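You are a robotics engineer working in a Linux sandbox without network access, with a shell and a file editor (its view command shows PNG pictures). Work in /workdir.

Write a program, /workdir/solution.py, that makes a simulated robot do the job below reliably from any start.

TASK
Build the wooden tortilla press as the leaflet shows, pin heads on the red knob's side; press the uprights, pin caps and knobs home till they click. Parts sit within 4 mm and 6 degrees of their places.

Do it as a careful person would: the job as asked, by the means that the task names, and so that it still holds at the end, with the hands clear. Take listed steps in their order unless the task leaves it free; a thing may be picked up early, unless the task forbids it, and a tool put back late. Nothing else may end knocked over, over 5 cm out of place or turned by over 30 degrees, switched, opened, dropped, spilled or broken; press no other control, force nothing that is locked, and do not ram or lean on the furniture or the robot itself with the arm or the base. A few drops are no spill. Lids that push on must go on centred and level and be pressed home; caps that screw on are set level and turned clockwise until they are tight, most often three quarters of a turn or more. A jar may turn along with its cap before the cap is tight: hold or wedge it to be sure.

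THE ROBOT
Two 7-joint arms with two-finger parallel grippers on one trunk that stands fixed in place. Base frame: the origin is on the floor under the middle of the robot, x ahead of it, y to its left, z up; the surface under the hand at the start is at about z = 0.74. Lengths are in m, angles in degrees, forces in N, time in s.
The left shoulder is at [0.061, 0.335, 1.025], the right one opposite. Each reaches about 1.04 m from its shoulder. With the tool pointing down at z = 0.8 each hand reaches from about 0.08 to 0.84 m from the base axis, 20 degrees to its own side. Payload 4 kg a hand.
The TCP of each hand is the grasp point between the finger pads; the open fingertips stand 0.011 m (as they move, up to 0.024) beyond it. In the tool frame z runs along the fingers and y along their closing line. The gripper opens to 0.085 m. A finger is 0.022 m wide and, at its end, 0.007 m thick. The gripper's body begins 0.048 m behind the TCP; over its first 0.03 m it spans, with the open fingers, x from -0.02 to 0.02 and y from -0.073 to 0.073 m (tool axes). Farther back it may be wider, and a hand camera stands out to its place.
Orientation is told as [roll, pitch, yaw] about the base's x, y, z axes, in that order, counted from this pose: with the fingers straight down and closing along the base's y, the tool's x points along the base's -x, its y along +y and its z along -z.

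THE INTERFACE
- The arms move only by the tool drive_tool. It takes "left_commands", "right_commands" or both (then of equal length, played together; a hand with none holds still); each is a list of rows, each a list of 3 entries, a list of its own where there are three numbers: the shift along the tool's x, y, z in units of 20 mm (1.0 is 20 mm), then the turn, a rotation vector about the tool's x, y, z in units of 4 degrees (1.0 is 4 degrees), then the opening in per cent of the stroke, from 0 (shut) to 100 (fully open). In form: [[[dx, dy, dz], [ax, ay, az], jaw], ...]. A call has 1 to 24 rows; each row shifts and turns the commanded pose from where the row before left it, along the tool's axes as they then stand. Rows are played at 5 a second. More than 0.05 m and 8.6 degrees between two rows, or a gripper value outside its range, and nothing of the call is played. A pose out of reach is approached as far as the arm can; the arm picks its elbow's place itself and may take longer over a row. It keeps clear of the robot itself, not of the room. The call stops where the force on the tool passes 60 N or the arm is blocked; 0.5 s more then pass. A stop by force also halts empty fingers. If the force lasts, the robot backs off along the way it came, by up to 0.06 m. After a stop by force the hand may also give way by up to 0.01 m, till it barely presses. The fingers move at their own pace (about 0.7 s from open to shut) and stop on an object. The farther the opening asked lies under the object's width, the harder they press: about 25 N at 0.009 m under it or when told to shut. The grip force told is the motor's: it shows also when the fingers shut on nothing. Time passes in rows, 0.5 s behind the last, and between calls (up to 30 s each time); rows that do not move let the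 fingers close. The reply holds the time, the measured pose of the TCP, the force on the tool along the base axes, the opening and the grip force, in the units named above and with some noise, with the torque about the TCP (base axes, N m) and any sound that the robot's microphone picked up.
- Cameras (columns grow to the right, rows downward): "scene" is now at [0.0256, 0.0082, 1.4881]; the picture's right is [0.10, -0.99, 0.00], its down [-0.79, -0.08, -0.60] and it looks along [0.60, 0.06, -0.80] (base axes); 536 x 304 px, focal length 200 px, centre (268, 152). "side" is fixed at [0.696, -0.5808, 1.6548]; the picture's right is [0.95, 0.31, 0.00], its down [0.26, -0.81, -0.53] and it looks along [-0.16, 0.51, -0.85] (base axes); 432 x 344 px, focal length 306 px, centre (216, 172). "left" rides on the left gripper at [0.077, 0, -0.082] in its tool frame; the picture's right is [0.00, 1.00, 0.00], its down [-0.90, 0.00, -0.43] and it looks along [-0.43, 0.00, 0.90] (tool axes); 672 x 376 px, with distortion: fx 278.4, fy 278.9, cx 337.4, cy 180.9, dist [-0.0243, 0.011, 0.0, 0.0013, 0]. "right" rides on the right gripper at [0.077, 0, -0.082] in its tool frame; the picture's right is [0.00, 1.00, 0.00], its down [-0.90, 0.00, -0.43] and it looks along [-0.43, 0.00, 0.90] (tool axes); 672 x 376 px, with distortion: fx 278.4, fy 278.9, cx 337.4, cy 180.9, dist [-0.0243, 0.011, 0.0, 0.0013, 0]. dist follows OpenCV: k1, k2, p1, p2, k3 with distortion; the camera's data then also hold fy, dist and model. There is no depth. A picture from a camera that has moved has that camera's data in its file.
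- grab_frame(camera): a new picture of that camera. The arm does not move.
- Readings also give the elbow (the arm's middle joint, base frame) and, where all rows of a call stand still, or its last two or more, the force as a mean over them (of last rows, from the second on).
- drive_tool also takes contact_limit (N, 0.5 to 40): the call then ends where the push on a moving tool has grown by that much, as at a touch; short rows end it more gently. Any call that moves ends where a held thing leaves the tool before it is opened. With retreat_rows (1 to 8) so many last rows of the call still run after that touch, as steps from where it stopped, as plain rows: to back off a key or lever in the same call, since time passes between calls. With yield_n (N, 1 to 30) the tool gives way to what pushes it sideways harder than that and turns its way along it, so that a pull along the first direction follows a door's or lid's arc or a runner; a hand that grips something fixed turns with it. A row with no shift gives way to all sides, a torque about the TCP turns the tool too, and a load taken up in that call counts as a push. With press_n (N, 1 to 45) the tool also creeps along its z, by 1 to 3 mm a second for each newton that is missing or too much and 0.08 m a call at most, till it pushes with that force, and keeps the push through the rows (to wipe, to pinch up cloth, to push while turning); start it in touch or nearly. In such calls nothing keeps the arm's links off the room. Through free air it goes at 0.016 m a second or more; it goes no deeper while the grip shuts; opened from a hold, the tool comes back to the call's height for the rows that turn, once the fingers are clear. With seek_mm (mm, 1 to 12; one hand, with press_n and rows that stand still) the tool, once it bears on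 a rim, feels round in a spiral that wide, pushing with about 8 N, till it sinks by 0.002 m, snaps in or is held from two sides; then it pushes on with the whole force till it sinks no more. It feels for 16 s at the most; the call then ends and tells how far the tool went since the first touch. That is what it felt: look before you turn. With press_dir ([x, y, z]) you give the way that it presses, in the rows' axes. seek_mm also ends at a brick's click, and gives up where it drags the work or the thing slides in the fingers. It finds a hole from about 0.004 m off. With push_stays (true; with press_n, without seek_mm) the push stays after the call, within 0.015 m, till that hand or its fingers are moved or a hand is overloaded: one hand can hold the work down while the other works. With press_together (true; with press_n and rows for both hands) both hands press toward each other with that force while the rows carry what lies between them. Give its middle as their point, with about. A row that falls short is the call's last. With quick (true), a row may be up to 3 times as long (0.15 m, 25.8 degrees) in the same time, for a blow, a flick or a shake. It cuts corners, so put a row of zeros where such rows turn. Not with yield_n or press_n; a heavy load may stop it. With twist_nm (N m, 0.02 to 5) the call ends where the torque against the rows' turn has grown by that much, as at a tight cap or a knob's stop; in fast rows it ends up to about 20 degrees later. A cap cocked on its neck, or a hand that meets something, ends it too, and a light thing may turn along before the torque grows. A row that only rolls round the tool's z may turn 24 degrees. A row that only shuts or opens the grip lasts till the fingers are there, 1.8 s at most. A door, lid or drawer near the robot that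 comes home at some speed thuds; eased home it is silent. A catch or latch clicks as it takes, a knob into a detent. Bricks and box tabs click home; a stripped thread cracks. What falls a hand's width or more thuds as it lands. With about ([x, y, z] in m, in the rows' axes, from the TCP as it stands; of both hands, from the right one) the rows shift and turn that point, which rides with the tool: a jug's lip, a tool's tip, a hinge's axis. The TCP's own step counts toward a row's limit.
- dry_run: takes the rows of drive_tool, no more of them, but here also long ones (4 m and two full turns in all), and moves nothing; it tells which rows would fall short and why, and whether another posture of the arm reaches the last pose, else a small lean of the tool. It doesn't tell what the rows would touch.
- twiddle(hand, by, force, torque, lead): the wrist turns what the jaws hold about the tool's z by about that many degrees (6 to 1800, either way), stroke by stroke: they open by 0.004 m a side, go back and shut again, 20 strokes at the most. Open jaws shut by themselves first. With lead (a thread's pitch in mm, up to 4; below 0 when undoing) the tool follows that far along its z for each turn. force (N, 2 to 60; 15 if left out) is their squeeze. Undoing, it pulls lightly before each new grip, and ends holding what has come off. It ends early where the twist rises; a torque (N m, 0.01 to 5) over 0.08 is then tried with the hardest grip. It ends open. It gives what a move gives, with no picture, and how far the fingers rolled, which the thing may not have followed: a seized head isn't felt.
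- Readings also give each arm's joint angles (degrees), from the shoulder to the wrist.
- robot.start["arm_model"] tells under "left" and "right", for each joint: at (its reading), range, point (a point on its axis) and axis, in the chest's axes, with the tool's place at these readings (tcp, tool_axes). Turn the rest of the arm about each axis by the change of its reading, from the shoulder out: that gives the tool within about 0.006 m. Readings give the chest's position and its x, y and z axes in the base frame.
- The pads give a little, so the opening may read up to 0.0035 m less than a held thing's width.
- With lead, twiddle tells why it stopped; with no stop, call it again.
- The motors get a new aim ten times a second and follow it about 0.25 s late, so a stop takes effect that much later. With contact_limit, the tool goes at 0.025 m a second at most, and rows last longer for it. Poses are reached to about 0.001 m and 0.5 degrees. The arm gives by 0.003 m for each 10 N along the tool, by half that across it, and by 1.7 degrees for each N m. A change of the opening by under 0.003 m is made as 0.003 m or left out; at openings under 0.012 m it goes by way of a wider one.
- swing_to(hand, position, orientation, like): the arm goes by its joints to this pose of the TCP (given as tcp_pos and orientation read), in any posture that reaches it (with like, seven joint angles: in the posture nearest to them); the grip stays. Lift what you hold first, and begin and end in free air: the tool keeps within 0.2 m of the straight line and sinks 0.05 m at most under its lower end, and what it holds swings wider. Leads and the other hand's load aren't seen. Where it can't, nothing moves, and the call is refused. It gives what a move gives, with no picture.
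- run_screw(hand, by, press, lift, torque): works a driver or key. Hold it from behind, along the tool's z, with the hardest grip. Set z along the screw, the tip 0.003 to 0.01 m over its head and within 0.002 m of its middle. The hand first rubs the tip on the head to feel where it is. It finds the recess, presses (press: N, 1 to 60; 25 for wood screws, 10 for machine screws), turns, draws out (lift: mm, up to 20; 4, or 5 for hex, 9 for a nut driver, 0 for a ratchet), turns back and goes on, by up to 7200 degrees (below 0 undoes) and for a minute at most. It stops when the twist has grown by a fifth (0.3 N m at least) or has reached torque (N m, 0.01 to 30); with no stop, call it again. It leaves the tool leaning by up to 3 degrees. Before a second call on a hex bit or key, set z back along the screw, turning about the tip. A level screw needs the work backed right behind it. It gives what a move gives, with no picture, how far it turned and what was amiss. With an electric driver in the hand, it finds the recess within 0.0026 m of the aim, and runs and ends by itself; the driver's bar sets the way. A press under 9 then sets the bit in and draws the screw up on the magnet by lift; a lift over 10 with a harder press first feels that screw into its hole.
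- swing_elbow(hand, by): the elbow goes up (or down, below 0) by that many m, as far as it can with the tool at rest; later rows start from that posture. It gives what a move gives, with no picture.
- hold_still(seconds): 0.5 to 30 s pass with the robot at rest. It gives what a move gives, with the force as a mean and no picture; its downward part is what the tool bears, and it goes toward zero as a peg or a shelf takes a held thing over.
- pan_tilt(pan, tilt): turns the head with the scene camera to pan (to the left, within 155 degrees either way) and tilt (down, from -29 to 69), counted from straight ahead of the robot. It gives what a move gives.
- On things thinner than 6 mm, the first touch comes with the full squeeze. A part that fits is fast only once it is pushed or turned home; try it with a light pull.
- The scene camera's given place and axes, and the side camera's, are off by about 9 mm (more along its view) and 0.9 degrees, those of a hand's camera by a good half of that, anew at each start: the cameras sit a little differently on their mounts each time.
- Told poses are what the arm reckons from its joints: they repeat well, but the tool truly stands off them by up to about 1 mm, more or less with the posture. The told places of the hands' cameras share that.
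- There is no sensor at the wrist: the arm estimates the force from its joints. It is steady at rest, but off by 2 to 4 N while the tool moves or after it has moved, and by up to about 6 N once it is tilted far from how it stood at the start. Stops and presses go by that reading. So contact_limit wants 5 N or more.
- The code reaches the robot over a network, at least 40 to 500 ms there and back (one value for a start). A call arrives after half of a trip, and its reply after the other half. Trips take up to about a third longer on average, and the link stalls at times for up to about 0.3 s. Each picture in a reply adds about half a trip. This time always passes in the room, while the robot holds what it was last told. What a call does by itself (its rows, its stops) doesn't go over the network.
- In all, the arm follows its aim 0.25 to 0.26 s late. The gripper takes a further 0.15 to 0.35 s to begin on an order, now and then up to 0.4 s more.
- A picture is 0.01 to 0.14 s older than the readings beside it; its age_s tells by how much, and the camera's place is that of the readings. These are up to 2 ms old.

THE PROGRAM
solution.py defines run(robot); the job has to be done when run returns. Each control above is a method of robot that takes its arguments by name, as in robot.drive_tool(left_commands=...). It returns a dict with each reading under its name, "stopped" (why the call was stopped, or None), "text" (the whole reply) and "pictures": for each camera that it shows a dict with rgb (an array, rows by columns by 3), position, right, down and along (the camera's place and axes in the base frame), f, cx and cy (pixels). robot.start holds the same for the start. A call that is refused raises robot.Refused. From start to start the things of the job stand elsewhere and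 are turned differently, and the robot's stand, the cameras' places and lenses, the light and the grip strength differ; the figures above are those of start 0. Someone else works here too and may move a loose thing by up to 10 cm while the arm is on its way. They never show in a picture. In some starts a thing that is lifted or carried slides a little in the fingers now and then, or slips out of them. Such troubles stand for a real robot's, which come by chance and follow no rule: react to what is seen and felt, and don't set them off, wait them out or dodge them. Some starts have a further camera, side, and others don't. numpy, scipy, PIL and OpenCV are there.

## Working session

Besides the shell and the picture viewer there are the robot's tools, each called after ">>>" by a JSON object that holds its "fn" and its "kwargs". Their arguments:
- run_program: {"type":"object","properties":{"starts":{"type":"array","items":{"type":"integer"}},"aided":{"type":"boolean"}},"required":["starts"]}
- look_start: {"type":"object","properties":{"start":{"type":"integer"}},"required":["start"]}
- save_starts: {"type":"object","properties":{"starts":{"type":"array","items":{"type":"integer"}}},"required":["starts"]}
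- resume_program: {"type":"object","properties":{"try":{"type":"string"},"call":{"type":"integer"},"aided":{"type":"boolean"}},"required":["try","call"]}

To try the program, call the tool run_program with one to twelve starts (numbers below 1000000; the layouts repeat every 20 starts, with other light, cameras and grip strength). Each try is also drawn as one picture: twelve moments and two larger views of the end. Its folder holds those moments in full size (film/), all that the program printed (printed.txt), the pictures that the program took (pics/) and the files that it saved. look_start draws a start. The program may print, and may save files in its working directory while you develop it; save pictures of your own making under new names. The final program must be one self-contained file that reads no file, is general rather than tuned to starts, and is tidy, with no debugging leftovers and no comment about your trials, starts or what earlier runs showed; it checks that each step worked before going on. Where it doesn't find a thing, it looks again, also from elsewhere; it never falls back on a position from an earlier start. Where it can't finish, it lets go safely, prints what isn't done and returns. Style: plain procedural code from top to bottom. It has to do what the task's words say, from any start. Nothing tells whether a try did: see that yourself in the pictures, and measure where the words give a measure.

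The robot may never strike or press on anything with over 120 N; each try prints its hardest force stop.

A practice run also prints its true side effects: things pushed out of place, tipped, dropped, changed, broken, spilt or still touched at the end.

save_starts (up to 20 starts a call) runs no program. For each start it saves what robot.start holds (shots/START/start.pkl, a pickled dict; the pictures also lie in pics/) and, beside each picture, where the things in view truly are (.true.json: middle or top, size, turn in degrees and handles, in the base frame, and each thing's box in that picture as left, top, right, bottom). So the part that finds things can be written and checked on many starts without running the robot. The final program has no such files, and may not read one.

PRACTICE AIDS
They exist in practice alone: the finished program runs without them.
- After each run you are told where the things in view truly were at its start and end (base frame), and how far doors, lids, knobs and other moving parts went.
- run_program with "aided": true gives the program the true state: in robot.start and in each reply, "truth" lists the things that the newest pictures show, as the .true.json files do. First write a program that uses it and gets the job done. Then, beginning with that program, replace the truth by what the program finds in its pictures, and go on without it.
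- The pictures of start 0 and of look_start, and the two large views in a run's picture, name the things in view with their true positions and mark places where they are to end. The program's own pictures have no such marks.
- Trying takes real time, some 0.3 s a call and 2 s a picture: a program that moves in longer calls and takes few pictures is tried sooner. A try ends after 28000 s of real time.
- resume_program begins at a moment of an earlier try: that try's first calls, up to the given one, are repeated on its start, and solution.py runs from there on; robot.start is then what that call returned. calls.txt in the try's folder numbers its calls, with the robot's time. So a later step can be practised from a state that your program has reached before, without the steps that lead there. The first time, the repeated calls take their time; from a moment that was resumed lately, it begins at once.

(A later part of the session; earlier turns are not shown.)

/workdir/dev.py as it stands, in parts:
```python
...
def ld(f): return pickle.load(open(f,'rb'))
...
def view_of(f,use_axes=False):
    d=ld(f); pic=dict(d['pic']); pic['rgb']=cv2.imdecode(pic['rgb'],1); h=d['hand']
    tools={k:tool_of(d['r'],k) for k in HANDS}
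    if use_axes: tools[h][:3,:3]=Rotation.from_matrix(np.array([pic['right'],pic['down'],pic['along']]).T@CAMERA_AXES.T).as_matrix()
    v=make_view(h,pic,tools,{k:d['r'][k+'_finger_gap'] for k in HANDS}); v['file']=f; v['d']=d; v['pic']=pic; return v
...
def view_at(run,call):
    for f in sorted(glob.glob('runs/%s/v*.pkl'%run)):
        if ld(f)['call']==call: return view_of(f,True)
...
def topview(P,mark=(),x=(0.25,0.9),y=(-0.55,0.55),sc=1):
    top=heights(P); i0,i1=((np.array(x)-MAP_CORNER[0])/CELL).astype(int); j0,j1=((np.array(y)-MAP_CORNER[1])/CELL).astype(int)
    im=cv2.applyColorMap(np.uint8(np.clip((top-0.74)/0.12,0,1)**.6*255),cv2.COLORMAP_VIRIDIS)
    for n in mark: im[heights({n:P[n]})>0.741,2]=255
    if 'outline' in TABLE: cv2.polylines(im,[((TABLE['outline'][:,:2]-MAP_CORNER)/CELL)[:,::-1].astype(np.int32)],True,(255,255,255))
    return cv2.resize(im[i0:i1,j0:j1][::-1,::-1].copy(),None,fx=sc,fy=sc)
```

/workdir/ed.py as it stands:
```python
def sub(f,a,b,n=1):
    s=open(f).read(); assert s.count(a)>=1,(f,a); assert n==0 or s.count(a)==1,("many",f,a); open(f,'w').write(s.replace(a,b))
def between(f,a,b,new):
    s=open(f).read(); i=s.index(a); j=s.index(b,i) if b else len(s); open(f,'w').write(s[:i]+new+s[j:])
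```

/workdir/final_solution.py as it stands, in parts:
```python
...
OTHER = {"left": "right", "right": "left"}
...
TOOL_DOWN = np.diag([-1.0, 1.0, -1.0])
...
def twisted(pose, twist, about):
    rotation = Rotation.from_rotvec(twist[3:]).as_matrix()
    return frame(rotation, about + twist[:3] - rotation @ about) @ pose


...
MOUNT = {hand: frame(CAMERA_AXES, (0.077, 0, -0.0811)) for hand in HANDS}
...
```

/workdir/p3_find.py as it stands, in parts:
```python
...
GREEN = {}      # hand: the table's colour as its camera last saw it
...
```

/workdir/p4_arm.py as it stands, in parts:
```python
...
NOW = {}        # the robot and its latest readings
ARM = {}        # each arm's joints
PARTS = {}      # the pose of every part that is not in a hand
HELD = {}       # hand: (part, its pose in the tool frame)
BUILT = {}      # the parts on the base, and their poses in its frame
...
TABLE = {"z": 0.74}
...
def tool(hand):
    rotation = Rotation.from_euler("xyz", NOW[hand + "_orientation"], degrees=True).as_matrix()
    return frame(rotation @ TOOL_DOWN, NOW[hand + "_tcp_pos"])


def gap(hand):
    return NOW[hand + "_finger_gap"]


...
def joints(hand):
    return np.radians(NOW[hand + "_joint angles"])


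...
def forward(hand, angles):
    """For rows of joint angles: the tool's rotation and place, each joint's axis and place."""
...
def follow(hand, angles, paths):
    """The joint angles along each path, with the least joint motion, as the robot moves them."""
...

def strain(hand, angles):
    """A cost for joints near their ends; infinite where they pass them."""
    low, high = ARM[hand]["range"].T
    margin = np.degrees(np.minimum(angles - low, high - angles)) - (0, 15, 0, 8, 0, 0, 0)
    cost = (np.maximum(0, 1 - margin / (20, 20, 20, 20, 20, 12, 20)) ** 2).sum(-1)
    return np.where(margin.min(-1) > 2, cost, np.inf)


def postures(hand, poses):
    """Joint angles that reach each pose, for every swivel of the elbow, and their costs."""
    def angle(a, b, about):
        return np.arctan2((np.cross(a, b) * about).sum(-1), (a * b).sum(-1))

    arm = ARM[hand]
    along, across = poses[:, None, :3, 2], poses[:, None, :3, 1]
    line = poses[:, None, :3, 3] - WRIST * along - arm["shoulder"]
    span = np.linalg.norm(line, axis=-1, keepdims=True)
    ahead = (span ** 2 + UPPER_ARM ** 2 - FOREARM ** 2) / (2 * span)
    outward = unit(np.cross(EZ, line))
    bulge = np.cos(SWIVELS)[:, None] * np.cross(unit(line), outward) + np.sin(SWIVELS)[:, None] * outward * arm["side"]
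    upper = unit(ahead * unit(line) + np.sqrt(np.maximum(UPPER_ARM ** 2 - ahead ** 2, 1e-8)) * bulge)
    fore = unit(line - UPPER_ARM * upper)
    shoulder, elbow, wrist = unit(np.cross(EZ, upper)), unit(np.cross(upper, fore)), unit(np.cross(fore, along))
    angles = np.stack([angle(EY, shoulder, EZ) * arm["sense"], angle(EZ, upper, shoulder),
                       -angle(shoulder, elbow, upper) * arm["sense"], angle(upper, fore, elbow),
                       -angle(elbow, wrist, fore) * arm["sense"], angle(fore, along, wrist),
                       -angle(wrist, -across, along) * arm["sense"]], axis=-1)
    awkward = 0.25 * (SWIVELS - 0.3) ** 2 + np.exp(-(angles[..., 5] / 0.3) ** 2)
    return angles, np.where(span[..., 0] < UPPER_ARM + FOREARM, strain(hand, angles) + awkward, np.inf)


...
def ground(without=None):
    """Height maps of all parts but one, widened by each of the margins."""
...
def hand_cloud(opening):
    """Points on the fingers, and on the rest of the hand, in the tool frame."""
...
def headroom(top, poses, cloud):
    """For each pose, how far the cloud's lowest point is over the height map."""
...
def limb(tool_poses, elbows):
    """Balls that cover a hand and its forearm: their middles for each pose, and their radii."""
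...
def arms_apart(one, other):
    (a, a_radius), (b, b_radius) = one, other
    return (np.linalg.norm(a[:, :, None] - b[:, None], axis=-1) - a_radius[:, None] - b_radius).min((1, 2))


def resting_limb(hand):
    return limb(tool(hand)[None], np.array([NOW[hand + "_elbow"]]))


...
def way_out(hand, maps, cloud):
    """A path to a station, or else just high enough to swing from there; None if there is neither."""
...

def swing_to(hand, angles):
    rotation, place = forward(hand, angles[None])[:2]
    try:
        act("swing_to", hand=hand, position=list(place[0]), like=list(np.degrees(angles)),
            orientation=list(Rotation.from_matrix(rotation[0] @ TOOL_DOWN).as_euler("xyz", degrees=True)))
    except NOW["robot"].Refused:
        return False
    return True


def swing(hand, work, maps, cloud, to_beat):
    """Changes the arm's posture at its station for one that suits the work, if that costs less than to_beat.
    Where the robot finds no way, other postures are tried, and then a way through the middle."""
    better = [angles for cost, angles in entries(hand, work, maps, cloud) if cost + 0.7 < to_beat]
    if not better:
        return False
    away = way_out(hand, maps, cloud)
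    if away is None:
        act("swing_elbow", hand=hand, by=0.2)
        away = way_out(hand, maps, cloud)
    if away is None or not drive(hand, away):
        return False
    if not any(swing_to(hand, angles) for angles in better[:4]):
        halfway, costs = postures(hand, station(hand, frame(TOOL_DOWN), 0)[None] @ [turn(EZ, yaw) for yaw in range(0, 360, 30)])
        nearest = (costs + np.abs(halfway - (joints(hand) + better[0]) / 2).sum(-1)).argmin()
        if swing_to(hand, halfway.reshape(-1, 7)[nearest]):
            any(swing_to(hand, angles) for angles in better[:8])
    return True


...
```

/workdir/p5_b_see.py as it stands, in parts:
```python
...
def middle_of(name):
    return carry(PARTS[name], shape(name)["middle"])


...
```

```bash
cd /workdir; cat p3_find.py; cat final.py; cat lg.sh tr.sh ed.py
```

```text
# ---------------------------------------------------------------- finding parts

# Shades of each material, as middle and spread of log(r / g), log(r * b / g ** 2) and log(g),
# all counted from the table's own green.
SHADES = {
    "table": [((0.01, 0.01, -0.1), (0.035, 0.035, 0.35)), ((0.07, 0.12, 0.2), (0.025, 0.04, 0.15))],
    "wood": [((0.52, 0.34, -0.45), (0.06, 0.07, 0.3)), ((0.36, 0.40, 0.0), (0.06, 0.045, 0.2))],
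    "dark": [((0.45, 0.38, -1.0), (0.06, 0.06, 0.22)), ((0.36, 0.38, -0.7), (0.05, 0.04, 0.15))],
    "pale": [((0.31, 0.17, 0.05), (0.04, 0.04, 0.25))],
    "white": [((0.16, 0.28, 0.3), (0.035, 0.03, 0.22))],
    "brass": [((0.44, -0.32, -0.3), (0.07, 0.12, 0.35)), ((0.2, -0.05, 0.5), (0.07, 0.1, 0.17))],
    "steel": [((0.19, 0.29, -0.1), (0.04, 0.04, 0.4))],
    "red": [((1.1, 1.08, -0.8), (0.17, 0.16, 0.4))],
    "green": [((-0.52, -0.92, -0.15), (0.12, 0.2, 0.35))],
}
MATERIALS = list(SHADES)
SEARCH_CORNER, SEARCH_SIZE = np.array([0.15, -0.75]), np.array([0.95, 1.55])
SOCKETS = [shift(x, SOCKET_Y, 0) for x in SOCKET_X]
PIN_HOLES = [shift(x, -0.005, -0.022) for x in SOCKET_X[2:]]
RESTING = {"cheek": (turn(EY, 90), turn(EX, 90), np.eye(4)), "post": (turn(EY, 90), turn(EX, 90), np.eye(4)),
           "cap": (np.eye(4), turn(EX, 90), turn(EX, 180)),
           "red knob": (np.eye(4), turn(EX, 78), turn(EX, 180)), "green knob": (np.eye(4), turn(EX, 65), turn(EX, 180)),
           "long pin": (turn(EX, 86),), "short pin": (turn(EX, 85),)}
ROUND = ("cap", "red knob", "green knob", "long pin", "short pin")
FLOORED = ("base", "block", "board", "leaflet")
GREEN = {}      # hand: the table's colour as its camera last saw it


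def likeness(view):
    """For each material, how well each pixel suits it, from 0 to 1."""
    if "likeness" not in view:
        logs = np.log(cv2.GaussianBlur(view["rgb"], (0, 0), 0.8) + 8)
        tint = np.dstack([logs[..., 0] - logs[..., 1], logs[..., 0] + logs[..., 2] - 2 * logs[..., 1], logs[..., 1]])
        green = tint[(tint[..., 0] < -0.05) & (tint[..., 0] > -0.35) & (tint[..., 1] < -0.12) & (tint[..., 2] > 3.9)]
        if len(green) > 0.06 * tint[..., 0].size or view["hand"] not in GREEN:
            GREEN[view["hand"]] = np.median(green, axis=0) if len(green) else np.median(tint, axis=(0, 1))
        tint -= GREEN[view["hand"]]
        off = [np.min([(((tint - np.float32(middle)) / np.float32(spread)) ** 2).sum(2) for middle, spread in shades], axis=0)
               for shades in SHADES.values()]
        view["likeness"] = (1 / (1 + (np.array(off) / 10) ** 2)).astype(np.float16)
    return view["likeness"]


def paint(canvas, view, corners, value):
    pixels, local = project(view, corners)
    if local[:, 2].max() > 0.02:
        cv2.fillConvexPoly(canvas, cv2.convexHull(np.clip(pixels, -9999, 9999).round().astype(np.int32)), value)


def expected(view, poses, level=9.0):
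    """The material that each pixel should show, as far as things are known; -1 where it tells nothing,
    as on the hands and on things above the level."""
    canvas = np.full(view["rgb"].shape[:2], -1 if "outline" in TABLE else 0, np.int16)
    if "outline" in TABLE:
        outline = TABLE["outline"] - 0.012 * unit(TABLE["outline"] - TABLE["outline"].mean(0))
        rim = np.linspace(outline, np.roll(outline, 1, axis=0), 30).reshape(-1, 3)
        ahead = project(view, rim)[1][:, 2] > 0.03
        if ahead.any():
            paint(canvas, view, rim[ahead], 0)
    for height, name in sorted((carry(pose, shape(n)["middle"])[2] * (n != "leaflet"), n) for n, pose in poses.items()):
        value = -1 if name == "leaflet" or height > level else MATERIALS.index(shape(name)["colour"])
        for body in shape(name)["solids"]:
            corners = body["corners"] + 0.15 * (name == "leaflet") * (body["corners"] - body["middle"])
            paint(canvas, view, carry(poses[name], corners), value)
    for pose, body in hand_solids(view):
        paint(canvas, view, carry(pose, body["corners"]), -1)
    return canvas


def evidence(view, colour, poses, level=9.0):
    """For each pixel, how much better the colour explains it than what is known; and whether it tells at all."""
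    known, like = expected(view, poses, level), likeness(view)
    lead = like[MATERIALS.index(colour)].astype(np.float32) - np.take_along_axis(like, np.maximum(known, 0)[None], 0)[0]
    return np.dstack([lead * (known >= 0), known >= 0]).astype(np.float32)


def from_above(views, maps, corner, cells, cell, levels):
    """The mean of the views' maps over a level grid, taken at each of the heights."""
    total = 0
    for view, image in zip(views, maps):
        lens = view["lens"] @ inv(camera(view))[:3]
        for z in levels:
            warp = lens @ [[0, cell, corner[0]], [cell, 0, corner[1]], [0, 0, z], [0, 0, 1]]
            ahead = warp[2, 0] * np.arange(cells[1]) + warp[2, 1] * np.arange(cells[0])[:, None] + warp[2, 2] > 0.03
            total = total + ahead[..., None] * cv2.warpPerspective(image, warp, (cells[1], cells[0]),
                                                                   flags=cv2.INTER_LINEAR | cv2.WARP_INVERSE_MAP)
    return total[..., 0] / (total[..., 1] + 0.3 * len(levels))


def find_table(views):
    """Notes the outline of the green top."""
    TABLE.pop("outline", None)
    maps = [np.dstack([likeness(view)[0] * (expected(view, {}) == 0), expected(view, {}) == 0]).astype(np.float32) for view in views]
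    green = from_above(views, maps, SEARCH_CORNER, (SEARCH_SIZE / 0.004).astype(int), 0.004, [TABLE["z"]]) > 0.4
    green = cv2.morphologyEx(green.astype(np.uint8), cv2.MORPH_OPEN, np.ones((5, 5)))
    hull = cv2.convexHull(np.argwhere(green).astype(np.int32))[:, 0] * 0.004 + SEARCH_CORNER
    TABLE["outline"] = np.column_stack([hull, np.full(len(hull), TABLE["z"])])


def footprint(name, pose, cell):
    """A template of what the part covers from above, about its middle, with a rim that counts against it."""
    half = int(np.linalg.norm(shape(name)["size"]) / 2 / cell) + 4
    mask = np.zeros((2 * half + 1, 2 * half + 1), np.uint8)
    for body in shape(name)["solids"]:
        cells = ((body["corners"] - shape(name)["middle"]) @ pose[:2, :3].T / cell + half)[:, ::-1]
        cv2.fillConvexPoly(mask, cv2.convexHull((cells * 16).round().astype(np.int32)), 1, shift=4)
    return (1.3 * mask - 0.3 * cv2.dilate(mask, np.ones((5, 5)))).astype(np.float32) / mask.sum()


def patches(views, maps, zone):
    """The spots where the colour shows within the zone, the largest first: the middle of each, and its box."""
    cells = np.ceil((zone[1] - zone[0]) / 0.005).astype(int)
    lead = np.max([from_above(views, maps, zone[0], cells, 0.005, [TABLE["z"] + z]) for z in (0.012, 0.04, 0.07)], axis=0)
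    spots = (cv2.blur(lead.astype(np.float32), (2, 2)) > 0.17).astype(np.uint8)
    count, labels, boxes, _ = cv2.connectedComponentsWithStats(cv2.dilate(spots, np.ones((9, 9))))
    weights, *moments = (np.bincount(labels.ravel(), ((spots * lead ** 2 + 1e-9) * by).ravel(), count) for by in (1, *np.indices(cells)))
    return [(zone[0] + 0.005 * np.array(moments)[:, k] / weights[k], zone[0] + 0.005 * np.cumsum(boxes[k, :4].reshape(2, 2), 0)[:, ::-1])
            for k in 1 + np.argsort(-weights[1:])]


def guesses(name, views, maps, top, zone, count):
    """Poses in which the part would rest on something and cover the most of its colour."""
    part, found = shape(name), []
    cell = 0.005 if part["size"][:2].min() > 0.1 else 0.0025
    for corner, far in [zone] if name in FLOORED else [patch[1] for patch in patches(views, maps, zone)[:4]]:
        cells = np.ceil((far - corner) / cell).astype(int)
        spots = corner + cell * np.indices(cells).transpose(1, 2, 0)
        support = cv2.medianBlur(height_at(top, spots), 5)
        for rest in RESTING.get(kind(name), [np.eye(4)]):
            corners = (part["corners"] - part["middle"]) @ rest[:3, :3].T
            under, height = -corners[:, 2].min(), np.ptp(corners[:, 2])
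            plain = kind(name) in ROUND and abs(rest[2, 2]) > 0.99
            yaws = np.linspace(0, 360, 1 if plain else 2 * int(np.clip(np.ptp(corners[:, :2]) * 200, 12, 45)), endpoint=False)
            yaws = yaws[np.abs(yaws - 270) < 45] if name == "leaflet" else yaws
            turned = [turn(EZ, yaw) @ rest for yaw in yaws]
            for level in TABLE["z"] + np.array([0.002, 0.03, 0.06]):
                carried = np.abs(support - level) < 0.015
                if not carried.any():
                    continue
                shares = np.array([0.0] if name == "leaflet" else [0.3] if name == "plate" else [0.3, 0.6, 0.9])
                lead = from_above(views, maps, corner, cells, cell, level + height * shares).astype(np.float32)
                scores = carried * np.array([cv2.filter2D(lead, -1, footprint(name, pose, cell), borderType=cv2.BORDER_CONSTANT)
                                             for pose in turned])
                for _ in range(count):
                    k, i, j = np.unravel_index(scores.argmax(), scores.shape)
                    place = frame(at=np.append(spots[i, j], support[i, j] + under))
                    found.append((scores[k, i, j] * np.sqrt(np.prod(np.ptp(corners[:, :2], axis=0))),
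                                  place @ turned[k] @ frame(at=-part["middle"])))
                    scores[np.abs((yaws - yaws[k] + 180) % 360 - 180) < 22, max(i - 4, 0):i + 5, max(j - 4, 0):j + 5] = 0
    found.sort(key=lambda f: -f[0])
    return [pose for score, pose in found[:2 * count] if score > 0.3 * max(found[0][0], 0.002)]


def clearance(name, points):
    """About how far points in the part's frame are outside it; below 0 within it."""
    return np.min([(points @ body["planes"][:, :3].T + body["planes"][:, 3]).max(1) for body in shape(name)["solids"]], axis=0)


def probes(name, rim, chance):
    """Points within the part and in a rim around it, counted from its middle, and what each counts for."""
    points = chance.uniform(-1, 1, (6000, 3)) * (shape(name)["size"] / 2 + rim)
    out = clearance(name, points + shape(name)["middle"])
    return np.vstack([points[out < 0][:120], points[(out > 0.3 * rim) & (out < rim)][:120]]), np.repeat([1, -0.5], 120) / 120


def tumbles(name, views, maps, top, spot, count=6):
    """Poses of any tilt near the spot, in which the part fills the space where its colour shows from all sides."""
    size, chance = np.linalg.norm(shape(name)["size"]), np.random.default_rng(0)
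    cell, half = 0.0012 + size / 80, 0.03 + 0.6 * size
    corner, cells = np.append(spot[:2] - half, TABLE["z"] - cell), (int(2 * half / cell),) * 2
    levels = np.arange(corner[2], spot[2] + 0.1, cell)
    space = np.stack([from_above(views, maps, corner, cells, cell, [z]) for z in levels], axis=2)
    support = height_at(cv2.erode(top, np.ones((5, 5))), corner[:2] + cell * np.indices(cells).transpose(1, 2, 0))
    space[levels < support[..., None] - 0.001] = -0.5
    points, weights = probes(name, 3 * cell, chance)

    def score(rotations, places):
        at = ((points @ rotations.transpose(0, 2, 1) + places[:, None] - corner) / cell + 0.5).astype(int)
        return space.ravel()[np.ravel_multi_index(np.moveaxis(at, 2, 0), space.shape, mode="clip")] @ weights

    likely = np.maximum(space.ravel().astype(float), 0) ** 3 + 1e-12
    rotations = Rotation.from_quat(chance.normal(size=(6000, 4))).as_matrix()
    places = corner + cell * np.transpose(np.unravel_index(chance.choice(len(likely), 6000, p=likely / likely.sum()), space.shape))
    places -= (rotations @ points[chance.integers(0, 120, 6000), :, None])[..., 0]
    scores = score(rotations, places)
    for scale in np.geomspace(1, 0.1, 120):
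        keep = np.argsort(-scores)[:int(100 + 500 * scale ** 2)]
        rotations, places, scores = rotations[keep], places[keep], scores[keep]
        spread = scale * chance.random((len(keep), 2, 3)) ** 2 * chance.normal(size=(len(keep), 2, 3))
        turned, shifted = rotations @ Rotation.from_rotvec(1.5 * spread[:, 0]).as_matrix(), places + (0.01 + 0.2 * size) * spread[:, 1]
        tried = score(turned, shifted)
        better = tried > scores
        rotations[better], places[better], scores[better] = turned[better], shifted[better], tried[better]
    found = []
    for k in np.argsort(-scores):
        pose = frame(rotations[k], places[k]) @ frame(at=-shape(name)["middle"])
        if len(found) < count and all(unlike(name, pose, other) for other in found):
            found.append(pose)
    return found


def unlike(name, a, b):
    """Whether two poses of the part differ by more than a fit of its edges would mend."""
    ends = shape(name)["middle"] + np.diag(shape(name)["size"])[2 * (kind(name) in ROUND):] / 2
    return np.linalg.norm(carry(a, ends) - carry(b, ends), axis=1).max() > 0.005


def seats(name, poses):
    """Poses in which the part would stand in the socket block."""
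    if "block" not in poses:
        return []
    if name in PIN_SHAFT:
        return [poses["block"] @ hole @ shift(0, 0, PIN_SHAFT[name]) for hole in PIN_HOLES]
    return [poses["block"] @ socket for socket in SOCKETS] if kind(name) in ("cheek", "post") else []


def coverage(name, pose, views, maps):
    """The mean evidence for the part's colour inside its outline."""
    total = np.zeros(2)
    for view, image in zip(views, maps):
        mask = np.zeros(image.shape[:2], np.uint8)
        for body in shape(name)["solids"]:
            paint(mask, view, carry(pose, body["corners"]), 1)
        total += image[mask > 0].sum(0)
    return total[0] / (total[1] + 30)


def slack(name, pose):
    """How far a part that was found by its colour may yet have to move."""
    if name == "lever":
        return freedom((0.004, 0.005, 0.002), (1, 5, 2), pose[:3, :3])
    if name in FLOORED:
        return freedom((0.005, 0.005, 0), (0, 0, 3)) * (4 if name == "leaflet" else 1)
    if name == "plate":
        return freedom((0.005, 0.005, 0.001), (0.3, 0.3, 3))
    return freedom((0.004, 0.004, 0.001), (1.5, 1.5, 8))


def with_riders(name, pose):
    """The part's pose, and for the base those of all that is built on it."""
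    return {name: pose, **{rider: pose @ seat for rider, seat in BUILT.items() if name == "base"}}


def overlaps(name, pose, poses):
    """Whether the part would lie within another one of the same material."""
    return any(np.mean(clearance(other, carry(inv(poses[other]) @ pose, shape(name)["at"])) < 0.001) > 0.5 for other in poses
               if other != name and shape(other)["colour"] == shape(name)["colour"] != "wood")


def judge(name, pose, views, maps, poses, reaches, free=None, likely=False):
    """Fits the part from this pose on; returns how well it then suits the pictures, its name and the pose.
    In a likely pose its colour counts for less, and that of steel, which mirrors what is around it, not at all."""
    group = with_riders(name, pose)
    fitted, ((hits, count),) = fit(views, {**poses, **group}, [(list(group), slack(name, pose) if free is None else free)], reaches)
    quality = hits / max(count, 1) * hits / (hits + 10)
    if name != "leaflet" and not (likely and name in PIN_SHAFT):
        quality *= np.clip(0.4 + 0.4 * likely + 2 * coverage(name, fitted[name], views, maps), 0, 1)
    return quality * (not overlaps(name, fitted[name], poses)), name, fitted[name]


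def search(names, views, poses, zone, reaches=(5, 4, 3, 2, 1.5, 1.5), count=8):
    """The best find of any one of the named parts within the zone: its quality, name and pose."""
    finds, top = [(0, None, None)], heights({} if names[0] in FLOORED else poses)
    for name in {kind(n): n for n in names[::-1]}.values():
        maps = [evidence(view, shape(name)["colour"], poses) for view in views]
        finds += [judge(name, pose, views, maps, poses, reaches, likely=name in PIN_SHAFT) for pose in seats(name, poses)]
        for pose in guesses(name, views, maps, top, zone, count):
            quality, _, pose = judge(name, pose, views, maps, poses, reaches)
            finds.append((quality * (0.75 if shape(name)["colour"] != "dark" and pose[2, 2] < 0.9 else 1), name, pose))
    return max(finds, key=lambda find: find[0])


def hole_shows(name, pose, views, poses):
    """How clearly the views show the cap's hole where this pose has it; below 0 where that end is plain."""
    part, total = shape(name), 0.0
    for view in views:
        index = visible_edges(view, name, {**poses, name: pose})
        index = index[np.linalg.norm(part["at"][index, :2], axis=1) < 0.005]
        if len(index):
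            strength = match_edges(view, carry(pose, part["at"][index]), part["along"][index] @ pose[:3, :3].T, 2)[1]
            total += (strength - 0.08).sum() * (unit(camera(view)[:3, 3] - pose[:3, 3]) @ pose[:3, 2]) ** 2
    return total


def make_out(name, views, poses, spot, hints):
    """The best fit near the spot, however the part may lie there: its quality, name and pose."""
    maps, top = [evidence(view, shape(name)["colour"], poses) for view in views], heights(poses)
    zone = spot[:2] + np.outer((-1, 1), (1, 1)) * (0.03 + 0.6 * np.linalg.norm(shape(name)["size"]))
    free, reaches = freedom((0.003,) * 3, (min(0.4 / shape(name)["size"].max(), 12),) * 3), (8, 6, 4, 3, 2, 1.5, 1.5)
    fits = [judge(name, pose, views, maps, poses, reaches, likely=True) for pose in hints
            if np.linalg.norm(carry(pose, shape(name)["middle"]) - spot) < 0.08]
    starts, chance = guesses(name, views, maps, top, zone, 3) + tumbles(name, views, maps, top, spot), np.random.default_rng(0)
    for stage in range(3):
        fits += [judge(name, pose, views, maps, poses, reaches, free) for pose in starts]
        fits = sorted((f for f in fits if stage == 0 or not upside_down(name, f[2])), key=lambda f: -f[0])
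        if stage == 0:
            starts = [alike for _, _, pose in fits[:2] for alike in look_alikes(name, pose)]
        else:
            starts = [twisted(pose, 0.7 * free @ chance.normal(size=6), carry(pose, shape(name)["middle"])) for _, _, pose in fits[:2] * 4]
    dbg("make out", name, spot, np.array([f[0] for f in fits[:12:2]]).round(2))
    quality, _, pose = fits[0]
    if kind(name) == "cap":
        pose = max(look_alikes(name, pose), key=lambda alike: hole_shows(name, alike, views, poses))
    return quality, name, pose


def refit(name, views, poses, starts, free=None):
    """The quality and the pose of the part's best fit from any of these poses on."""
    others = {n: pose for n, pose in poses.items() if n not in with_riders(name, starts[0])}
    maps = [evidence(view, shape(name)["colour"], others, carry(starts[0], shape(name)["middle"])[2] + 0.002) for view in views]
    fits = [judge(name, pose, views, maps, others, reaches, free, True)
            for pose in starts for reaches in ((4, 3, 2, 1.5, 1.5), (10, 7, 5, 3, 2, 1.5, 1.5))]
    return max(fits, key=lambda f: f[0])[::2]


def upside_down(name, pose):
    """The plate and the lever don't come to lie so."""
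    return name in ("plate", "lever") and pose[2, 2] < -0.6


def look_alikes(name, pose):
    """The pose, and those that the part's outline can hardly be told from."""
    pivot, yaws, rolls = shape(name)["middle"], (0, 180), (0,)
    if name == "plate":
        pivot, yaws, rolls = 0.01 * EZ, (0, 90, 180, 270), (0, 180)
    elif name == "lever":
        pivot, rolls = pivot * EY, (0, 90, 180, 270)
    elif name not in FLOORED:
        yaws, rolls = (0, 90), (0, 180)
    alikes = [pose @ frame(at=pivot) @ turn(EZ, yaw) @ turn(EY, roll) @ frame(at=-pivot) for yaw in yaws for roll in rolls]
    return [alike for alike in alikes if not upside_down(name, alike)]
import re,ast,glob
src=''.join(open(f).read() for f in ['p1_geom.py','p2_fit.py','p3_find.py','p4_arm.py']+sorted(glob.glob('p5_*.py')))
out=[l for l in src.split('\n') if not l.strip().startswith(('dbg(','checkpoint('))]
src='\n'.join(out); ast.parse(src); assert 'dbg' not in src and 'truth' not in src
open('final_solution.py','w').write(src); print(len(out),'lines; longest',max(map(len,out)))
#!/bin/bash
# lg.sh run [from-call] [width] [all] : condensed log
awk -v f=${2:-0} '{c=substr($1,2)+0; if (c>=f) print}' runs/$1/log.txt | grep -v -E "^\S+ \S+ found|CHECKPOINT" | sed -E 's/\["stopped in row ([0-9]+) \((\w+) hand\): the force on the tool changed by as much as was asked[^"]*"/[touch \1/; s/drive_tool //; s/array//g; s/  +/ /g; s/\[ /[/g' | awk -v all=${4:-0} 'all==1 || !(($3=="confirm" || $3=="grip") && match($0,/ 0\.[6-9][0-9]* \[/)) && $3!="sight" && $3!="shut" && $3!="swing_to" && $3!="eased"' | cut -c1-${3:-220}
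#!/bin/bash
# tr.sh pattern [before] : troubles with context
for d in runs/$1; do r=$(basename $d); echo "== $r"; ./lg.sh $r 0 ${3:-190} | grep -B${2:-5} TROUBLE; done
def sub(f,a,b,n=1):
    s=open(f).read(); assert s.count(a)>=1,(f,a); assert n==0 or s.count(a)==1,("many",f,a); open(f,'w').write(s.replace(a,b))
def between(f,a,b,new):
    s=open(f).read(); i=s.index(a); j=s.index(b,i) if b else len(s); open(f,'w').write(s[:i]+new+s[j:])
```

```bash
cd /workdir; ./lg.sh 024_start13 0 200 | sed -n 1,70p; cat dev.py | head -70
```

```text
[32 43s/5] confirm base 0.5807 [0.1 0.1]
[32 43s/6] confirm block 0.5499 [0.1 0. ]
[68 121s/61] take lever left cost 0.1794 lean 0 1 open 0.038 False
[90 187s/63] {} ['left hand out of reach, approached as far as the arm can: row 2 (row 2: joint 6 at its end (1 is at the shoulder); short by 0.023 m and 0.0 degrees)']
[91 188s/63] {} ['left hand out of reach, approached as far as the arm can: row 2 (row 2: joint 6 at its end (1 is at the shoulder); short by 0.014 m and 1.0 degrees)']
[93 192s/64] swing_elbow {'hand': 'left', 'by': 0.2} ['left hand out of reach, approached as far as the arm can: row 1']
[94 193s/64] swing_elbow {'hand': 'left', 'by': 0.2} ['left hand out of reach, approached as far as the arm can: row 1']
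[95 195s/65] swing_elbow {'hand': 'left', 'by': 0.2} ['left hand out of reach, approached as far as the arm can: row 1']
[96 197s/66] swing_elbow {'hand': 'left', 'by': 0.2} ['left hand out of reach, approached as far as the arm can: row 1']
[97 199s/67] swing_elbow {'hand': 'left', 'by': 0.2} ['left hand out of reach, approached as far as the arm can: row 1']
[98 201s/68] swing_elbow {'hand': 'left', 'by': 0.2} ['left hand out of reach, approached as far as the arm can: row 1']
[99 203s/69] swing_elbow {'hand': 'left', 'by': 0.2} ['left hand out of reach, approached as far as the arm can: row 1']
[108 216s/73] confirm long pin 0.5079 [0.7 0.1]
[112 224s/74] swing_elbow {'hand': 'left', 'by': 0.2} ['left hand out of reach, approached as far as the arm can: row 1']
[113 226s/75] swing_elbow {'hand': 'left', 'by': 0.2} ['left hand out of reach, approached as far as the arm can: row 1']
[114 228s/76] swing_elbow {'hand': 'left', 'by': 0.2} ['left hand out of reach, approached as far as the arm can: row 1']
[115 230s/77] swing_elbow {'hand': 'left', 'by': 0.2} ['left hand out of reach, approached as far as the arm can: row 1']
[116 232s/78] swing_elbow {'hand': 'left', 'by': 0.2} ['left hand out of reach, approached as far as the arm can: row 1']
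[117 234s/79] swing_elbow {'hand': 'left', 'by': 0.2} ['left hand out of reach, approached as far as the arm can: row 1']
[118 237s/81] swing_elbow {'hand': 'left', 'by': 0.2} ['left hand out of reach, approached as far as the arm can: row 1']
[119 239s/82] swing_elbow {'hand': 'left', 'by': 0.2} ['left hand out of reach, approached as far as the arm can: row 1']
[120 241s/83] swing_elbow {'hand': 'left', 'by': 0.2} ['left hand out of reach, approached as far as the arm can: row 1']
[121 243s/84] swing_elbow {'hand': 'left', 'by': 0.2} ['left hand out of reach, approached as far as the arm can: row 1']
[122 245s/85] swing_elbow {'hand': 'left', 'by': 0.2} ['left hand out of reach, approached as far as the arm can: row 1']
[123 247s/86] swing_elbow {'hand': 'left', 'by': 0.2} ['left hand out of reach, approached as far as the arm can: row 1']
[124 249s/87] swing_elbow {'hand': 'left', 'by': 0.2} ['left hand out of reach, approached as far as the arm can: row 1']
[125 251s/88] swing_elbow {'hand': 'left', 'by': 0.2} ['left hand out of reach, approached as far as the arm can: row 1']
[126 253s/89] swing_elbow {'hand': 'left', 'by': 0.2} ['left hand out of reach, approached as far as the arm can: row 1']
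[127 255s/90] swing_elbow {'hand': 'left', 'by': 0.2} ['left hand out of reach, approached as far as the arm can: row 1']
[128 257s/92] swing_elbow {'hand': 'left', 'by': 0.2} ['left hand out of reach, approached as far as the arm can: row 1']
[129 259s/93] swing_elbow {'hand': 'left', 'by': 0.2} ['left hand out of reach, approached as far as the arm can: row 1']
[130 261s/94] swing_elbow {'hand': 'left', 'by': 0.2} ['left hand out of reach, approached as far as the arm can: row 1']
[131 264s/95] swing_elbow {'hand': 'left', 'by': 0.2} ['left hand out of reach, approached as far as the arm can: row 1']
[145 285s/100] make out lever [0.409 -0.2551 0.8078] [0.17 0.15 0.15 0.13 0.13 0.12]
[146 290s/101] swing_elbow {'hand': 'left', 'by': 0.2} ['left hand out of reach, approached as far as the arm can: row 1']
[147 292s/102] swing_elbow {'hand': 'left', 'by': 0.2} ['left hand out of reach, approached as far as the arm can: row 1']
[148 294s/102] swing_elbow {'hand': 'left', 'by': 0.2} ['left hand out of reach, approached as far as the arm can: row 1']
[149 296s/103] swing_elbow {'hand': 'left', 'by': 0.2} ['left hand out of reach, approached as far as the arm can: row 1']
[166 317s/109] make out lever [0.473 -0.335 0.8711] [0.26 0.25 0.24 0.22 0.22 0.21]
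[167 324s/110] swing_elbow {'hand': 'left', 'by': 0.2} ['left hand out of reach, approached as far as the arm can: row 1']
[168 326s/111] swing_elbow {'hand': 'left', 'by': 0.2} ['left hand out of reach, approached as far as the arm can: row 1']
[169 328s/113] swing_elbow {'hand': 'left', 'by': 0.2} ['left hand out of reach, approached as far as the arm can: row 1']
[170 330s/114] swing_elbow {'hand': 'left', 'by': 0.2} ['left hand out of reach, approached as far as the arm can: row 1']
[189 360s/120] make out lever [0.4783 -0.395 0.8468] [0.04 0.03 0.02 0.02 0.02 0.01]
import pickle,glob,sys,time
def dbg(*a): pass
for _f in ('p1_geom.py','p2_fit.py','p3_find.py','p4_arm.py')+tuple(sorted(glob.glob('p5_*.py'))): exec(compile(open(_f).read(),_f,'exec'))
np.set_printoptions(precision=4,suppress=True,linewidth=170)
def ld(f): return pickle.load(open(f,'rb'))
def tool_of(r,h): return frame(Rotation.from_euler('xyz',r[h+'_orientation'],degrees=True).as_matrix()@TOOL_DOWN,r[h+'_tcp_pos'])
def old_view(f):
    d=ld(f); h='left' if '_left' in f else 'right'
    v=make_view(h,d['pic'],{k:tool_of(d['r'],k) for k in HANDS},{k:d['r'][k+'_finger_gap'] for k in HANDS}); v['file']=f; v['pic']=d['pic']; return v
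def overlay(view,poses,names,sc=4,around=None,half=(110,80),hands=False,gamma=0.7,dots=True):
    im=(255*(view['rgb'][:,:,::-1]/255.)**gamma).astype(np.uint8)
    if around is None: c=np.array([336,188]); half=(336,188)
    else: c=np.round(project(view,np.array([around],float))[0][0]).astype(int)
    o=c-half
    M=np.array([[sc,0,-o[0]*sc],[0,sc,-o[1]*sc]],float)
    im=cv2.warpAffine(im,M,(int(2*half[0]*sc),int(2*half[1]*sc)),flags=cv2.INTER_CUBIC)
    for n in names:
        i=visible_edges(view,n,poses)
        if len(i)==0: continue
        px=project(view,carry(poses[n],shape(n)['at'][i]))[0]
        for p in (px-o)*sc: cv2.circle(im,tuple(np.round(p*8).astype(int)),8 if sc>2 else 5,(255,255,0),-1,cv2.LINE_AA,3)
    if hands:
        for pose,b in hand_solids(view):
            px,l=project(view,carry(pose,b['corners']))
            if l[:,2].min()>0.006: cv2.polylines(im,[cv2.convexHull(((px-o)*sc).astype(np.int32))],True,(0,255,255),1)
    return im
def grid(ims,cols,out='pics/a.png'):
    ims=list(ims); H=max(i.shape[0] for i in ims); W=max(i.shape[1] for i in ims)
    ims=[np.pad(i,((0,H-i.shape[0]),(0,W-i.shape[1]),(0,0))) for i in ims]
    while len(ims)%cols: ims.append(ims[0]*0)
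    cv2.imwrite(out,np.vstack([np.hstack(ims[i:i+cols]) for i in range(0,len(ims),cols)]))
NAMES={'tortilla press base':'base','press plate':'plate','press lever':'lever','hinge cheek':'cheek','lever post':'post','long pin':'long pin','short pin':'short pin','pin cap':'cap','small red knob':'red knob','large green knob':'green knob','socket block':'block','parts board':'board','leaflet':'leaflet'}
def truth_poses(things):
    "poses from truth; lying uprights get a guessed roll"
    P={}
    for t in things:
        if t['name'] not in NAMES: continue
        k=NAMES[t['name']]; n=k
        if k in('cheek','post','cap'): n=k+(' 2' if k+' 1' in P else ' 1')
        R=turn(EZ,t['yaw'])
        if k in('cheek','post') and t['tilt']>45: R=R@turn(EY,90)
        P[n]=frame(at=t['centre'])@R@frame(at=-MODELS[k]['middle'])
    return P
def start_truth(s):
    import json; T={}
    for f in glob.glob(f'shots/{s}/pics/*.true.json'):
        for t in json.load(open(f))['things']: T[(t['name'],tuple(t['centre']))]=t
    return [T[k] for k in sorted(T)]
def view_of(f,use_axes=False):
    d=ld(f); pic=dict(d['pic']); pic['rgb']=cv2.imdecode(pic['rgb'],1); h=d['hand']
    tools={k:tool_of(d['r'],k) for k in HANDS}
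    if use_axes: tools[h][:3,:3]=Rotation.from_matrix(np.array([pic['right'],pic['down'],pic['along']]).T@CAMERA_AXES.T).as_matrix()
    v=make_view(h,pic,tools,{k:d['r'][k+'_finger_gap'] for k in HANDS}); v['file']=f; v['d']=d; v['pic']=pic; return v
def views_of(run,pat='*',**k): return [view_of(f,**k) for f in sorted(glob.glob(f'runs/{run}*/v[0-9]*{pat}.pkl'))]
def survey_views(s): return [view_of(f,True) for f in sorted(glob.glob('runs/00[78]_start%d/v*.pkl'%s))]
LAB=ld('labels.pkl')
def places(B):
    X=turn(EY,90); X2=turn(EY,-90)
    return [('cheek 1',B@shift(-CHEEK_X,SLOT_Y,0)),('cheek 2',B@shift(CHEEK_X,SLOT_Y,0)),('plate',B),('long pin',B@shift(.043,SLOT_Y,.02)@X),('cap 1',B@shift(-.044,SLOT_Y,.02)@X2),('red knob',B@frame(at=PLATE_PEG)),
     ('post 1',B@shift(-POST_X,-SLOT_Y,0)),('post 2',B@shift(POST_X,-SLOT_Y,0)),('lever',B@shift(0,-SLOT_Y,.06)),('short pin',B@shift(.031,-SLOT_Y,.06)@X),('cap 2',B@shift(-.032,-SLOT_Y,.06)@X2),('green knob',B@shift(0,-SLOT_Y,.06)@frame(at=LEVER_PEG))]
def setup(s):
    L,M,T=LAB[s]; F,M=ld('found%d.pkl'%s); MOUNT.update(M); GREEN.clear(); find_table(survey_views(s))
    load_arms(ld('shots/%d/start.pkl'%s)); PARTS.clear(); PARTS.update(F)
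def state_of(v):
    d=v['d']; MOUNT.update(d['mount']); PARTS.clear(); PARTS.update(d['parts']); TABLE.update(d['table']); HELD.clear(); HELD.update(d['held']); BUILT.clear(); BUILT.update(d.get('built',{}))
    return {**PARTS,**{n:v['tools'][h]@g for h,(n,g) in HELD.items()}}
def vw(run,i): return view_of(glob.glob('runs/%s/v%03d_*.pkl'%(run,i))[0],True)
def show(run,ids,sc=1.2,cols=2,around=None,half=(110,80),names=None,out='pics/a.png'):
    ims=[]
    for i in ids:
```

```bash
cd /workdir; ./lg.sh 024_start16 60 200 | sed -n 1,40p; ls runs/024_start16/ck* runs/024_start13/ck*; sed -n 70,140p dev.py
```

```text
[70 125s/64] take lever left cost 0.5279 lean 15 15 open 0.038 False
[142 262s/78] make out lever [0.5892 0.1994 0.758 ] [0.91 0.91 0.91 0.9 0.9 0.9 ]
[142 262s/78] hunted lever 0.9148 lever err [-0.2 0.5 -0.7] tilt 0/0
[142 262s/78] LEVER [0.0133 -0.0008 0.9999] lever err [-0.2 0.5 -0.7] tilt 0/0
[142 262s/78] take lever left cost inf lean 30 30 open 0.024 False
[151 282s/79] {'contact_limit': 7} [touch 7]
[151 282s/79] TROUBLE the fingers met something beside the lever
[180 315s/84] LEVER then [-0.0169 0.0012 0.9999] lever err [0.7 0.9 0.6] tilt 0/0
runs/024_start13/ck0189.pkl
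runs/024_start16/ck0142.pkl
    for i in ids:
        v=vw(run,i); W=state_of(v); c=None
        if around: c=carry(W[around],shape(around)['middle']) if isinstance(around,str) else around
        ims.append(overlay(v,W,[n for n in W if n!='leaflet' and (names is None or n in names)],sc=sc,around=c,half=half))
    grid(ims,cols,out)
def view_at(run,call):
    for f in sorted(glob.glob('runs/%s/v*.pkl'%run)):
        if ld(f)['call']==call: return view_of(f,True)
def parts_of(name,views,poses,free=None):
    others={n:p for n,p in poses.items() if n not in with_riders(name,poses[name])}; g=with_riders(name,poses[name])
    maps=[evidence(v,shape(name)['colour'],others,carry(poses[name],shape(name)['middle'])[2]+.002) for v in views]
    fitted,((h,c),)=fit(views,{**others,**g},[(list(g),slack(name,poses[name]) if free is None else free)],(4,3,2,1.5,1.5))
    return 'hits %d/%d cov %.2f'%(h,c,coverage(name,fitted[name],views,maps)),fitted
def hitmap(v,W,name,sc=8,half=(40,35),names=None):
    c=carry(W[name],shape(name)['middle']); im=overlay(v,W,[],sc=sc,around=c,half=half)
    o=np.round(project(v,np.array([c]))[0][0]).astype(int)-half
    for n in names or [name]:
        i=visible_edges(v,n,W)
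        if not len(i): continue
        pts=carry(W[n],shape(n)['at'][i])
        off,st,_=match_edges(v,pts,shape(n)['along'][i]@W[n][:3,:3].T,1.5)
        for p,a,s in zip((project(v,pts)[0]-o)*sc,off,st):
            cv2.circle(im,tuple(np.round(p).astype(int)),2,(255,255,0) if s>0.03 and abs(a)<1 else (255,0,255) if s>0.03 else (0,0,255),-1)
    return im
def topview(P,mark=(),x=(0.25,0.9),y=(-0.55,0.55),sc=1):
    top=heights(P); i0,i1=((np.array(x)-MAP_CORNER[0])/CELL).astype(int); j0,j1=((np.array(y)-MAP_CORNER[1])/CELL).astype(int)
    im=cv2.applyColorMap(np.uint8(np.clip((top-0.74)/0.12,0,1)**.6*255),cv2.COLORMAP_VIRIDIS)
    for n in mark: im[heights({n:P[n]})>0.741,2]=255
    if 'outline' in TABLE: cv2.polylines(im,[((TABLE['outline'][:,:2]-MAP_CORNER)/CELL)[:,::-1].astype(np.int32)],True,(255,255,255))
    return cv2.resize(im[i0:i1,j0:j1][::-1,::-1].copy(),None,fx=sc,fy=sc)
```

```bash
cd /workdir; cat > t45.py <<'E'
from dev import *
d=ld('runs/024_start16/ck0142.pkl')
for k in "PARTS HELD BUILT TABLE MOUNT GREEN ARM".split(): globals()[k].update(d[k])
import dev
v=view_at('024_start16',142); 
cv2.imwrite('pics/a.png',np.hstack([topview(PARTS,['lever'],sc=1.2)]))
for n in PARTS: print(n,middle_of(n))
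E
python3 t45.py
```

```text
base [0.6247 0.0006 0.756 ]
block [ 0.5702 -0.3196  0.754 ]
leaflet [ 0.9447 -0.0255  0.8725]
board [0.5801 0.2842 0.743 ]
plate [0.5837 0.3248 0.7695]
post 1 [ 0.6699 -0.1622  0.749 ]
post 2 [ 0.6332 -0.41    0.7977]
cheek 1 [ 0.7298 -0.1779  0.749 ]
cheek 2 [ 0.7056 -0.3911  0.749 ]
long pin [ 0.5627 -0.3472  0.8019]
short pin [ 0.5586 -0.4039  0.7898]
cap 1 [ 0.5715 -0.2343  0.776 ]
cap 2 [ 0.5673 -0.2921  0.776 ]
red knob [ 0.5044 -0.259   0.7819]
green knob [ 0.4963 -0.3639  0.7859]
lever [0.5858 0.1995 0.7643]
```

View /workdir/pics/a.png

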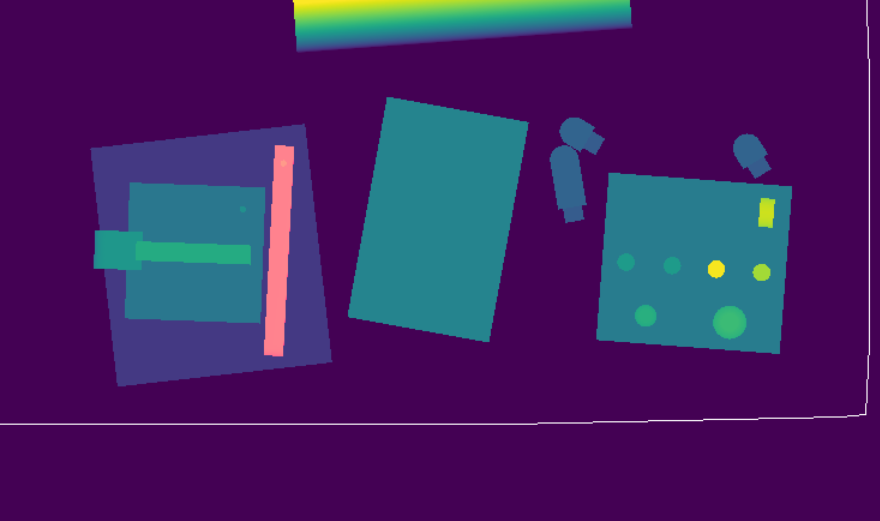

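```bash
cd /workdir; cat > e.py <<'E'
from ed import *
f='p4_arm.py'
between(f,'def strain(','def postures(','''def leeway(hand, angles):
    """How many degrees each joint is from the end of its useful range."""
    low, high = ARM[hand]["range"].T
    return np.degrees(np.minimum(angles - low, high - angles)) - (0, 15, 0, 8, 0, 0, 0)


def strain(hand, angles):
    """A cost for joints near their ends; infinite where they pass them."""
    margin = leeway(hand, angles)
    cost = (np.maximum(0, 1 - margin / (20, 20, 20, 20, 20, 12, 20)) ** 2).sum(-1)
    return np.where(margin.min(-1) > 2, cost, np.inf)


''')
sub(f,'''def swing_to(hand, angles):''','''def loosen(hand, maps, cloud):
    """Takes an arm that is caught near the ends of its joints a short way to where it is freer and higher."""
    here, most = tool(hand), np.array([0.12, 0.12, 0.15, 0.6, 0.6, 0.6])
    twists = most * np.random.default_rng(0).uniform((-1, -1, -0.3, -1, -1, -1), 1, (500, 6)) * np.linspace(0.3, 1, 500)[:, None]
    paths = np.array([[twisted(here, share * twist, here[:3, 3]) for share in np.linspace(0.1, 1, 10)] for twist in twists])
    tracks = follow(hand, np.tile(joints(hand), (len(paths), 1)), paths)
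    costs = strain(hand, tracks[:, -1]) - 3 * twists[:, 2] + paths[:, -1, 2, 2]
    costs[(leeway(hand, tracks) < np.minimum(leeway(hand, joints(hand)), 2) - 0.5).any((1, 2))] = np.inf
    for k in np.argsort(costs)[:np.isfinite(costs).sum()]:
        room = arms_apart(limb(paths[k], forward(hand, tracks[k])[3][:, 3]), resting_limb(OTHER[hand]))
        clear = headroom(maps[1], np.array([here, *paths[k]]), cloud)
        if room.min() > min(0.012, room[0] - 0.002) and clear.min() > min(0.01, clear[0] - 0.001):
            return drive(hand, paths[k], rest=1)
    return False


def swing_to(hand, angles):''')
between(f,'''    away = way_out(hand, maps, cloud)
    if away is None:
''','''    if away is None or not drive''','''    away = way_out(hand, maps, cloud)
    for _ in range(2):
        if away is None and loosen(hand, maps, cloud):
            away = way_out(hand, maps, cloud)
''')
E
python3 e.py; cat > t46.py <<'E'
from dev import *
d=ld('runs/024_start13/ck0189.pkl')
for k in "PARTS HELD BUILT TABLE MOUNT GREEN ARM".split(): globals()[k].update(d[k])
v=view_of(sorted(glob.glob('runs/024_start13/v*.pkl'))[-1]); NOW.update(v['d']['r'])
h='left'; print(NOW['left_joint angles'],tool(h)[:3,3],tool(h)[:3,2], leeway(h,joints(h)))
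def drive(hand,path,**k):
    tr=follow(hand,joints(hand)[None],np.array([path]))[0]; print('drive',path[-1][:3,3],path[-1][:3,2],np.degrees(tr[-1]).round()); 
    NOW[hand+'_joint angles']=np.degrees(tr[-1]); NOW[hand+'_tcp_pos']=path[-1][:3,3]; NOW[hand+'_orientation']=Rotation.from_matrix(path[-1][:3,:3]@TOOL_DOWN).as_euler('xyz',degrees=True); return True
maps=ground(); cloud=np.vstack(hand_cloud(gap(h)))
t=time.time(); print(way_out(h,maps,cloud) is None, loosen(h,maps,cloud), way_out(h,maps,cloud) is None, time.time()-t)
E
python3 t46.py; grep -c swing_elbow runs/02[0-3]*/log.txt | grep -v ":0"
```

```text
[62.6, 80.9, 39.1, 46.0, 4.0, 117.3, 135.0] [0.4239 0.0943 0.8414] [-0.2192  0.9174 -0.3322] [112.4  30.1 135.9  36.  171.   -0.3  40. ]
runs/022_start16/log.txt:5Traceback (most recent call last):
  File "/workdir/t46.py", line 10, in <module>
    t=time.time(); print(way_out(h,maps,cloud) is None, loosen(h,maps,cloud), way_out(h,maps,cloud) is None, time.time()-t)
                                                        ~~~~~~^^^^^^^^^^^^^^
  File "p4_arm.py", line 399, in loosen
    return drive(hand, paths[k], rest=1)
  File "p4_arm.py", line 280, in drive
    if act("drive_tool", **{hand + "_commands": rows[k:k + 24]}, **options)["stopped"]:
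       ~~~^^^^^^^^^^^^^^^^^^^^^^^^^^^^^^^^^^^^^^^^^^^^^^^^^^^^^^^^^^^^^^^^^
  File "p4_arm.py", line 21, in act
    NOW.update(getattr(NOW["robot"], control)(**arguments))
                       ~~~^^^^^^^^^
KeyError: 'robot'
```

```bash
cd /workdir; sed -i 's/^maps=ground()/import dev; dev.drive=drive\nmaps=ground()/' t46.py; python3 t46.py; grep -B3 -A3 swing_elbow runs/022_start16/log.txt | cut -c1-200 | head -40
```

```text
[62.6, 80.9, 39.1, 46.0, 4.0, 117.3, 135.0] [0.4239 0.0943 0.8414] [-0.2192  0.9174 -0.3322] [112.4  30.1 135.9  36.  171.   -0.3  40. ]
drive [0.3891 0.1253 0.9348] [ 0.2389  0.7222 -0.6491] [ 88.  47.  49.  94.  11.  74. 121.]
True True False 0.7786314487457275
[211 319s/50] sight 39  cap 1 err [ 0.5  0.8 -0.6] tilt 0/1
[216 324s/50]    drive_tool {} ['right hand out of reach, approached as far as the arm can: row 3 (row 3: joint 6 at its end (1 is at the shoulder); short by 0.012 m and 0.0 degrees)', 'heard: thud']
[217 327s/50] DROPPED cap 1
[218 331s/50]    swing_elbow {'hand': 'right', 'by': 0.2} ['right hand out of reach, approached as far as the arm can: row 1']
[219 334s/51]    swing_elbow {'hand': 'right', 'by': 0.2} ['right hand out of reach, approached as far as the arm can: row 1']
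[220 338s/52]    swing_elbow {'hand': 'right', 'by': 0.2} ['right hand out of reach, approached as far as the arm can: row 1']
[221 342s/53]    swing_elbow {'hand': 'right', 'by': 0.2} ['right hand out of reach, approached as far as the arm can: row 1']
[238 365s/54]    swing_elbow {'hand': 'right', 'by': 0.2} ['right hand out of reach, approached as far as the arm can: row 1']
[246 375s/55] AT cap 1 [ 0.613 -0.135  0.748]
[258 391s/56] take red knob right cost 0.1307 lean 30 30 open 0.042 False
[263 397s/57] confirm red knob 0.6289 [0.5 0.1]
```

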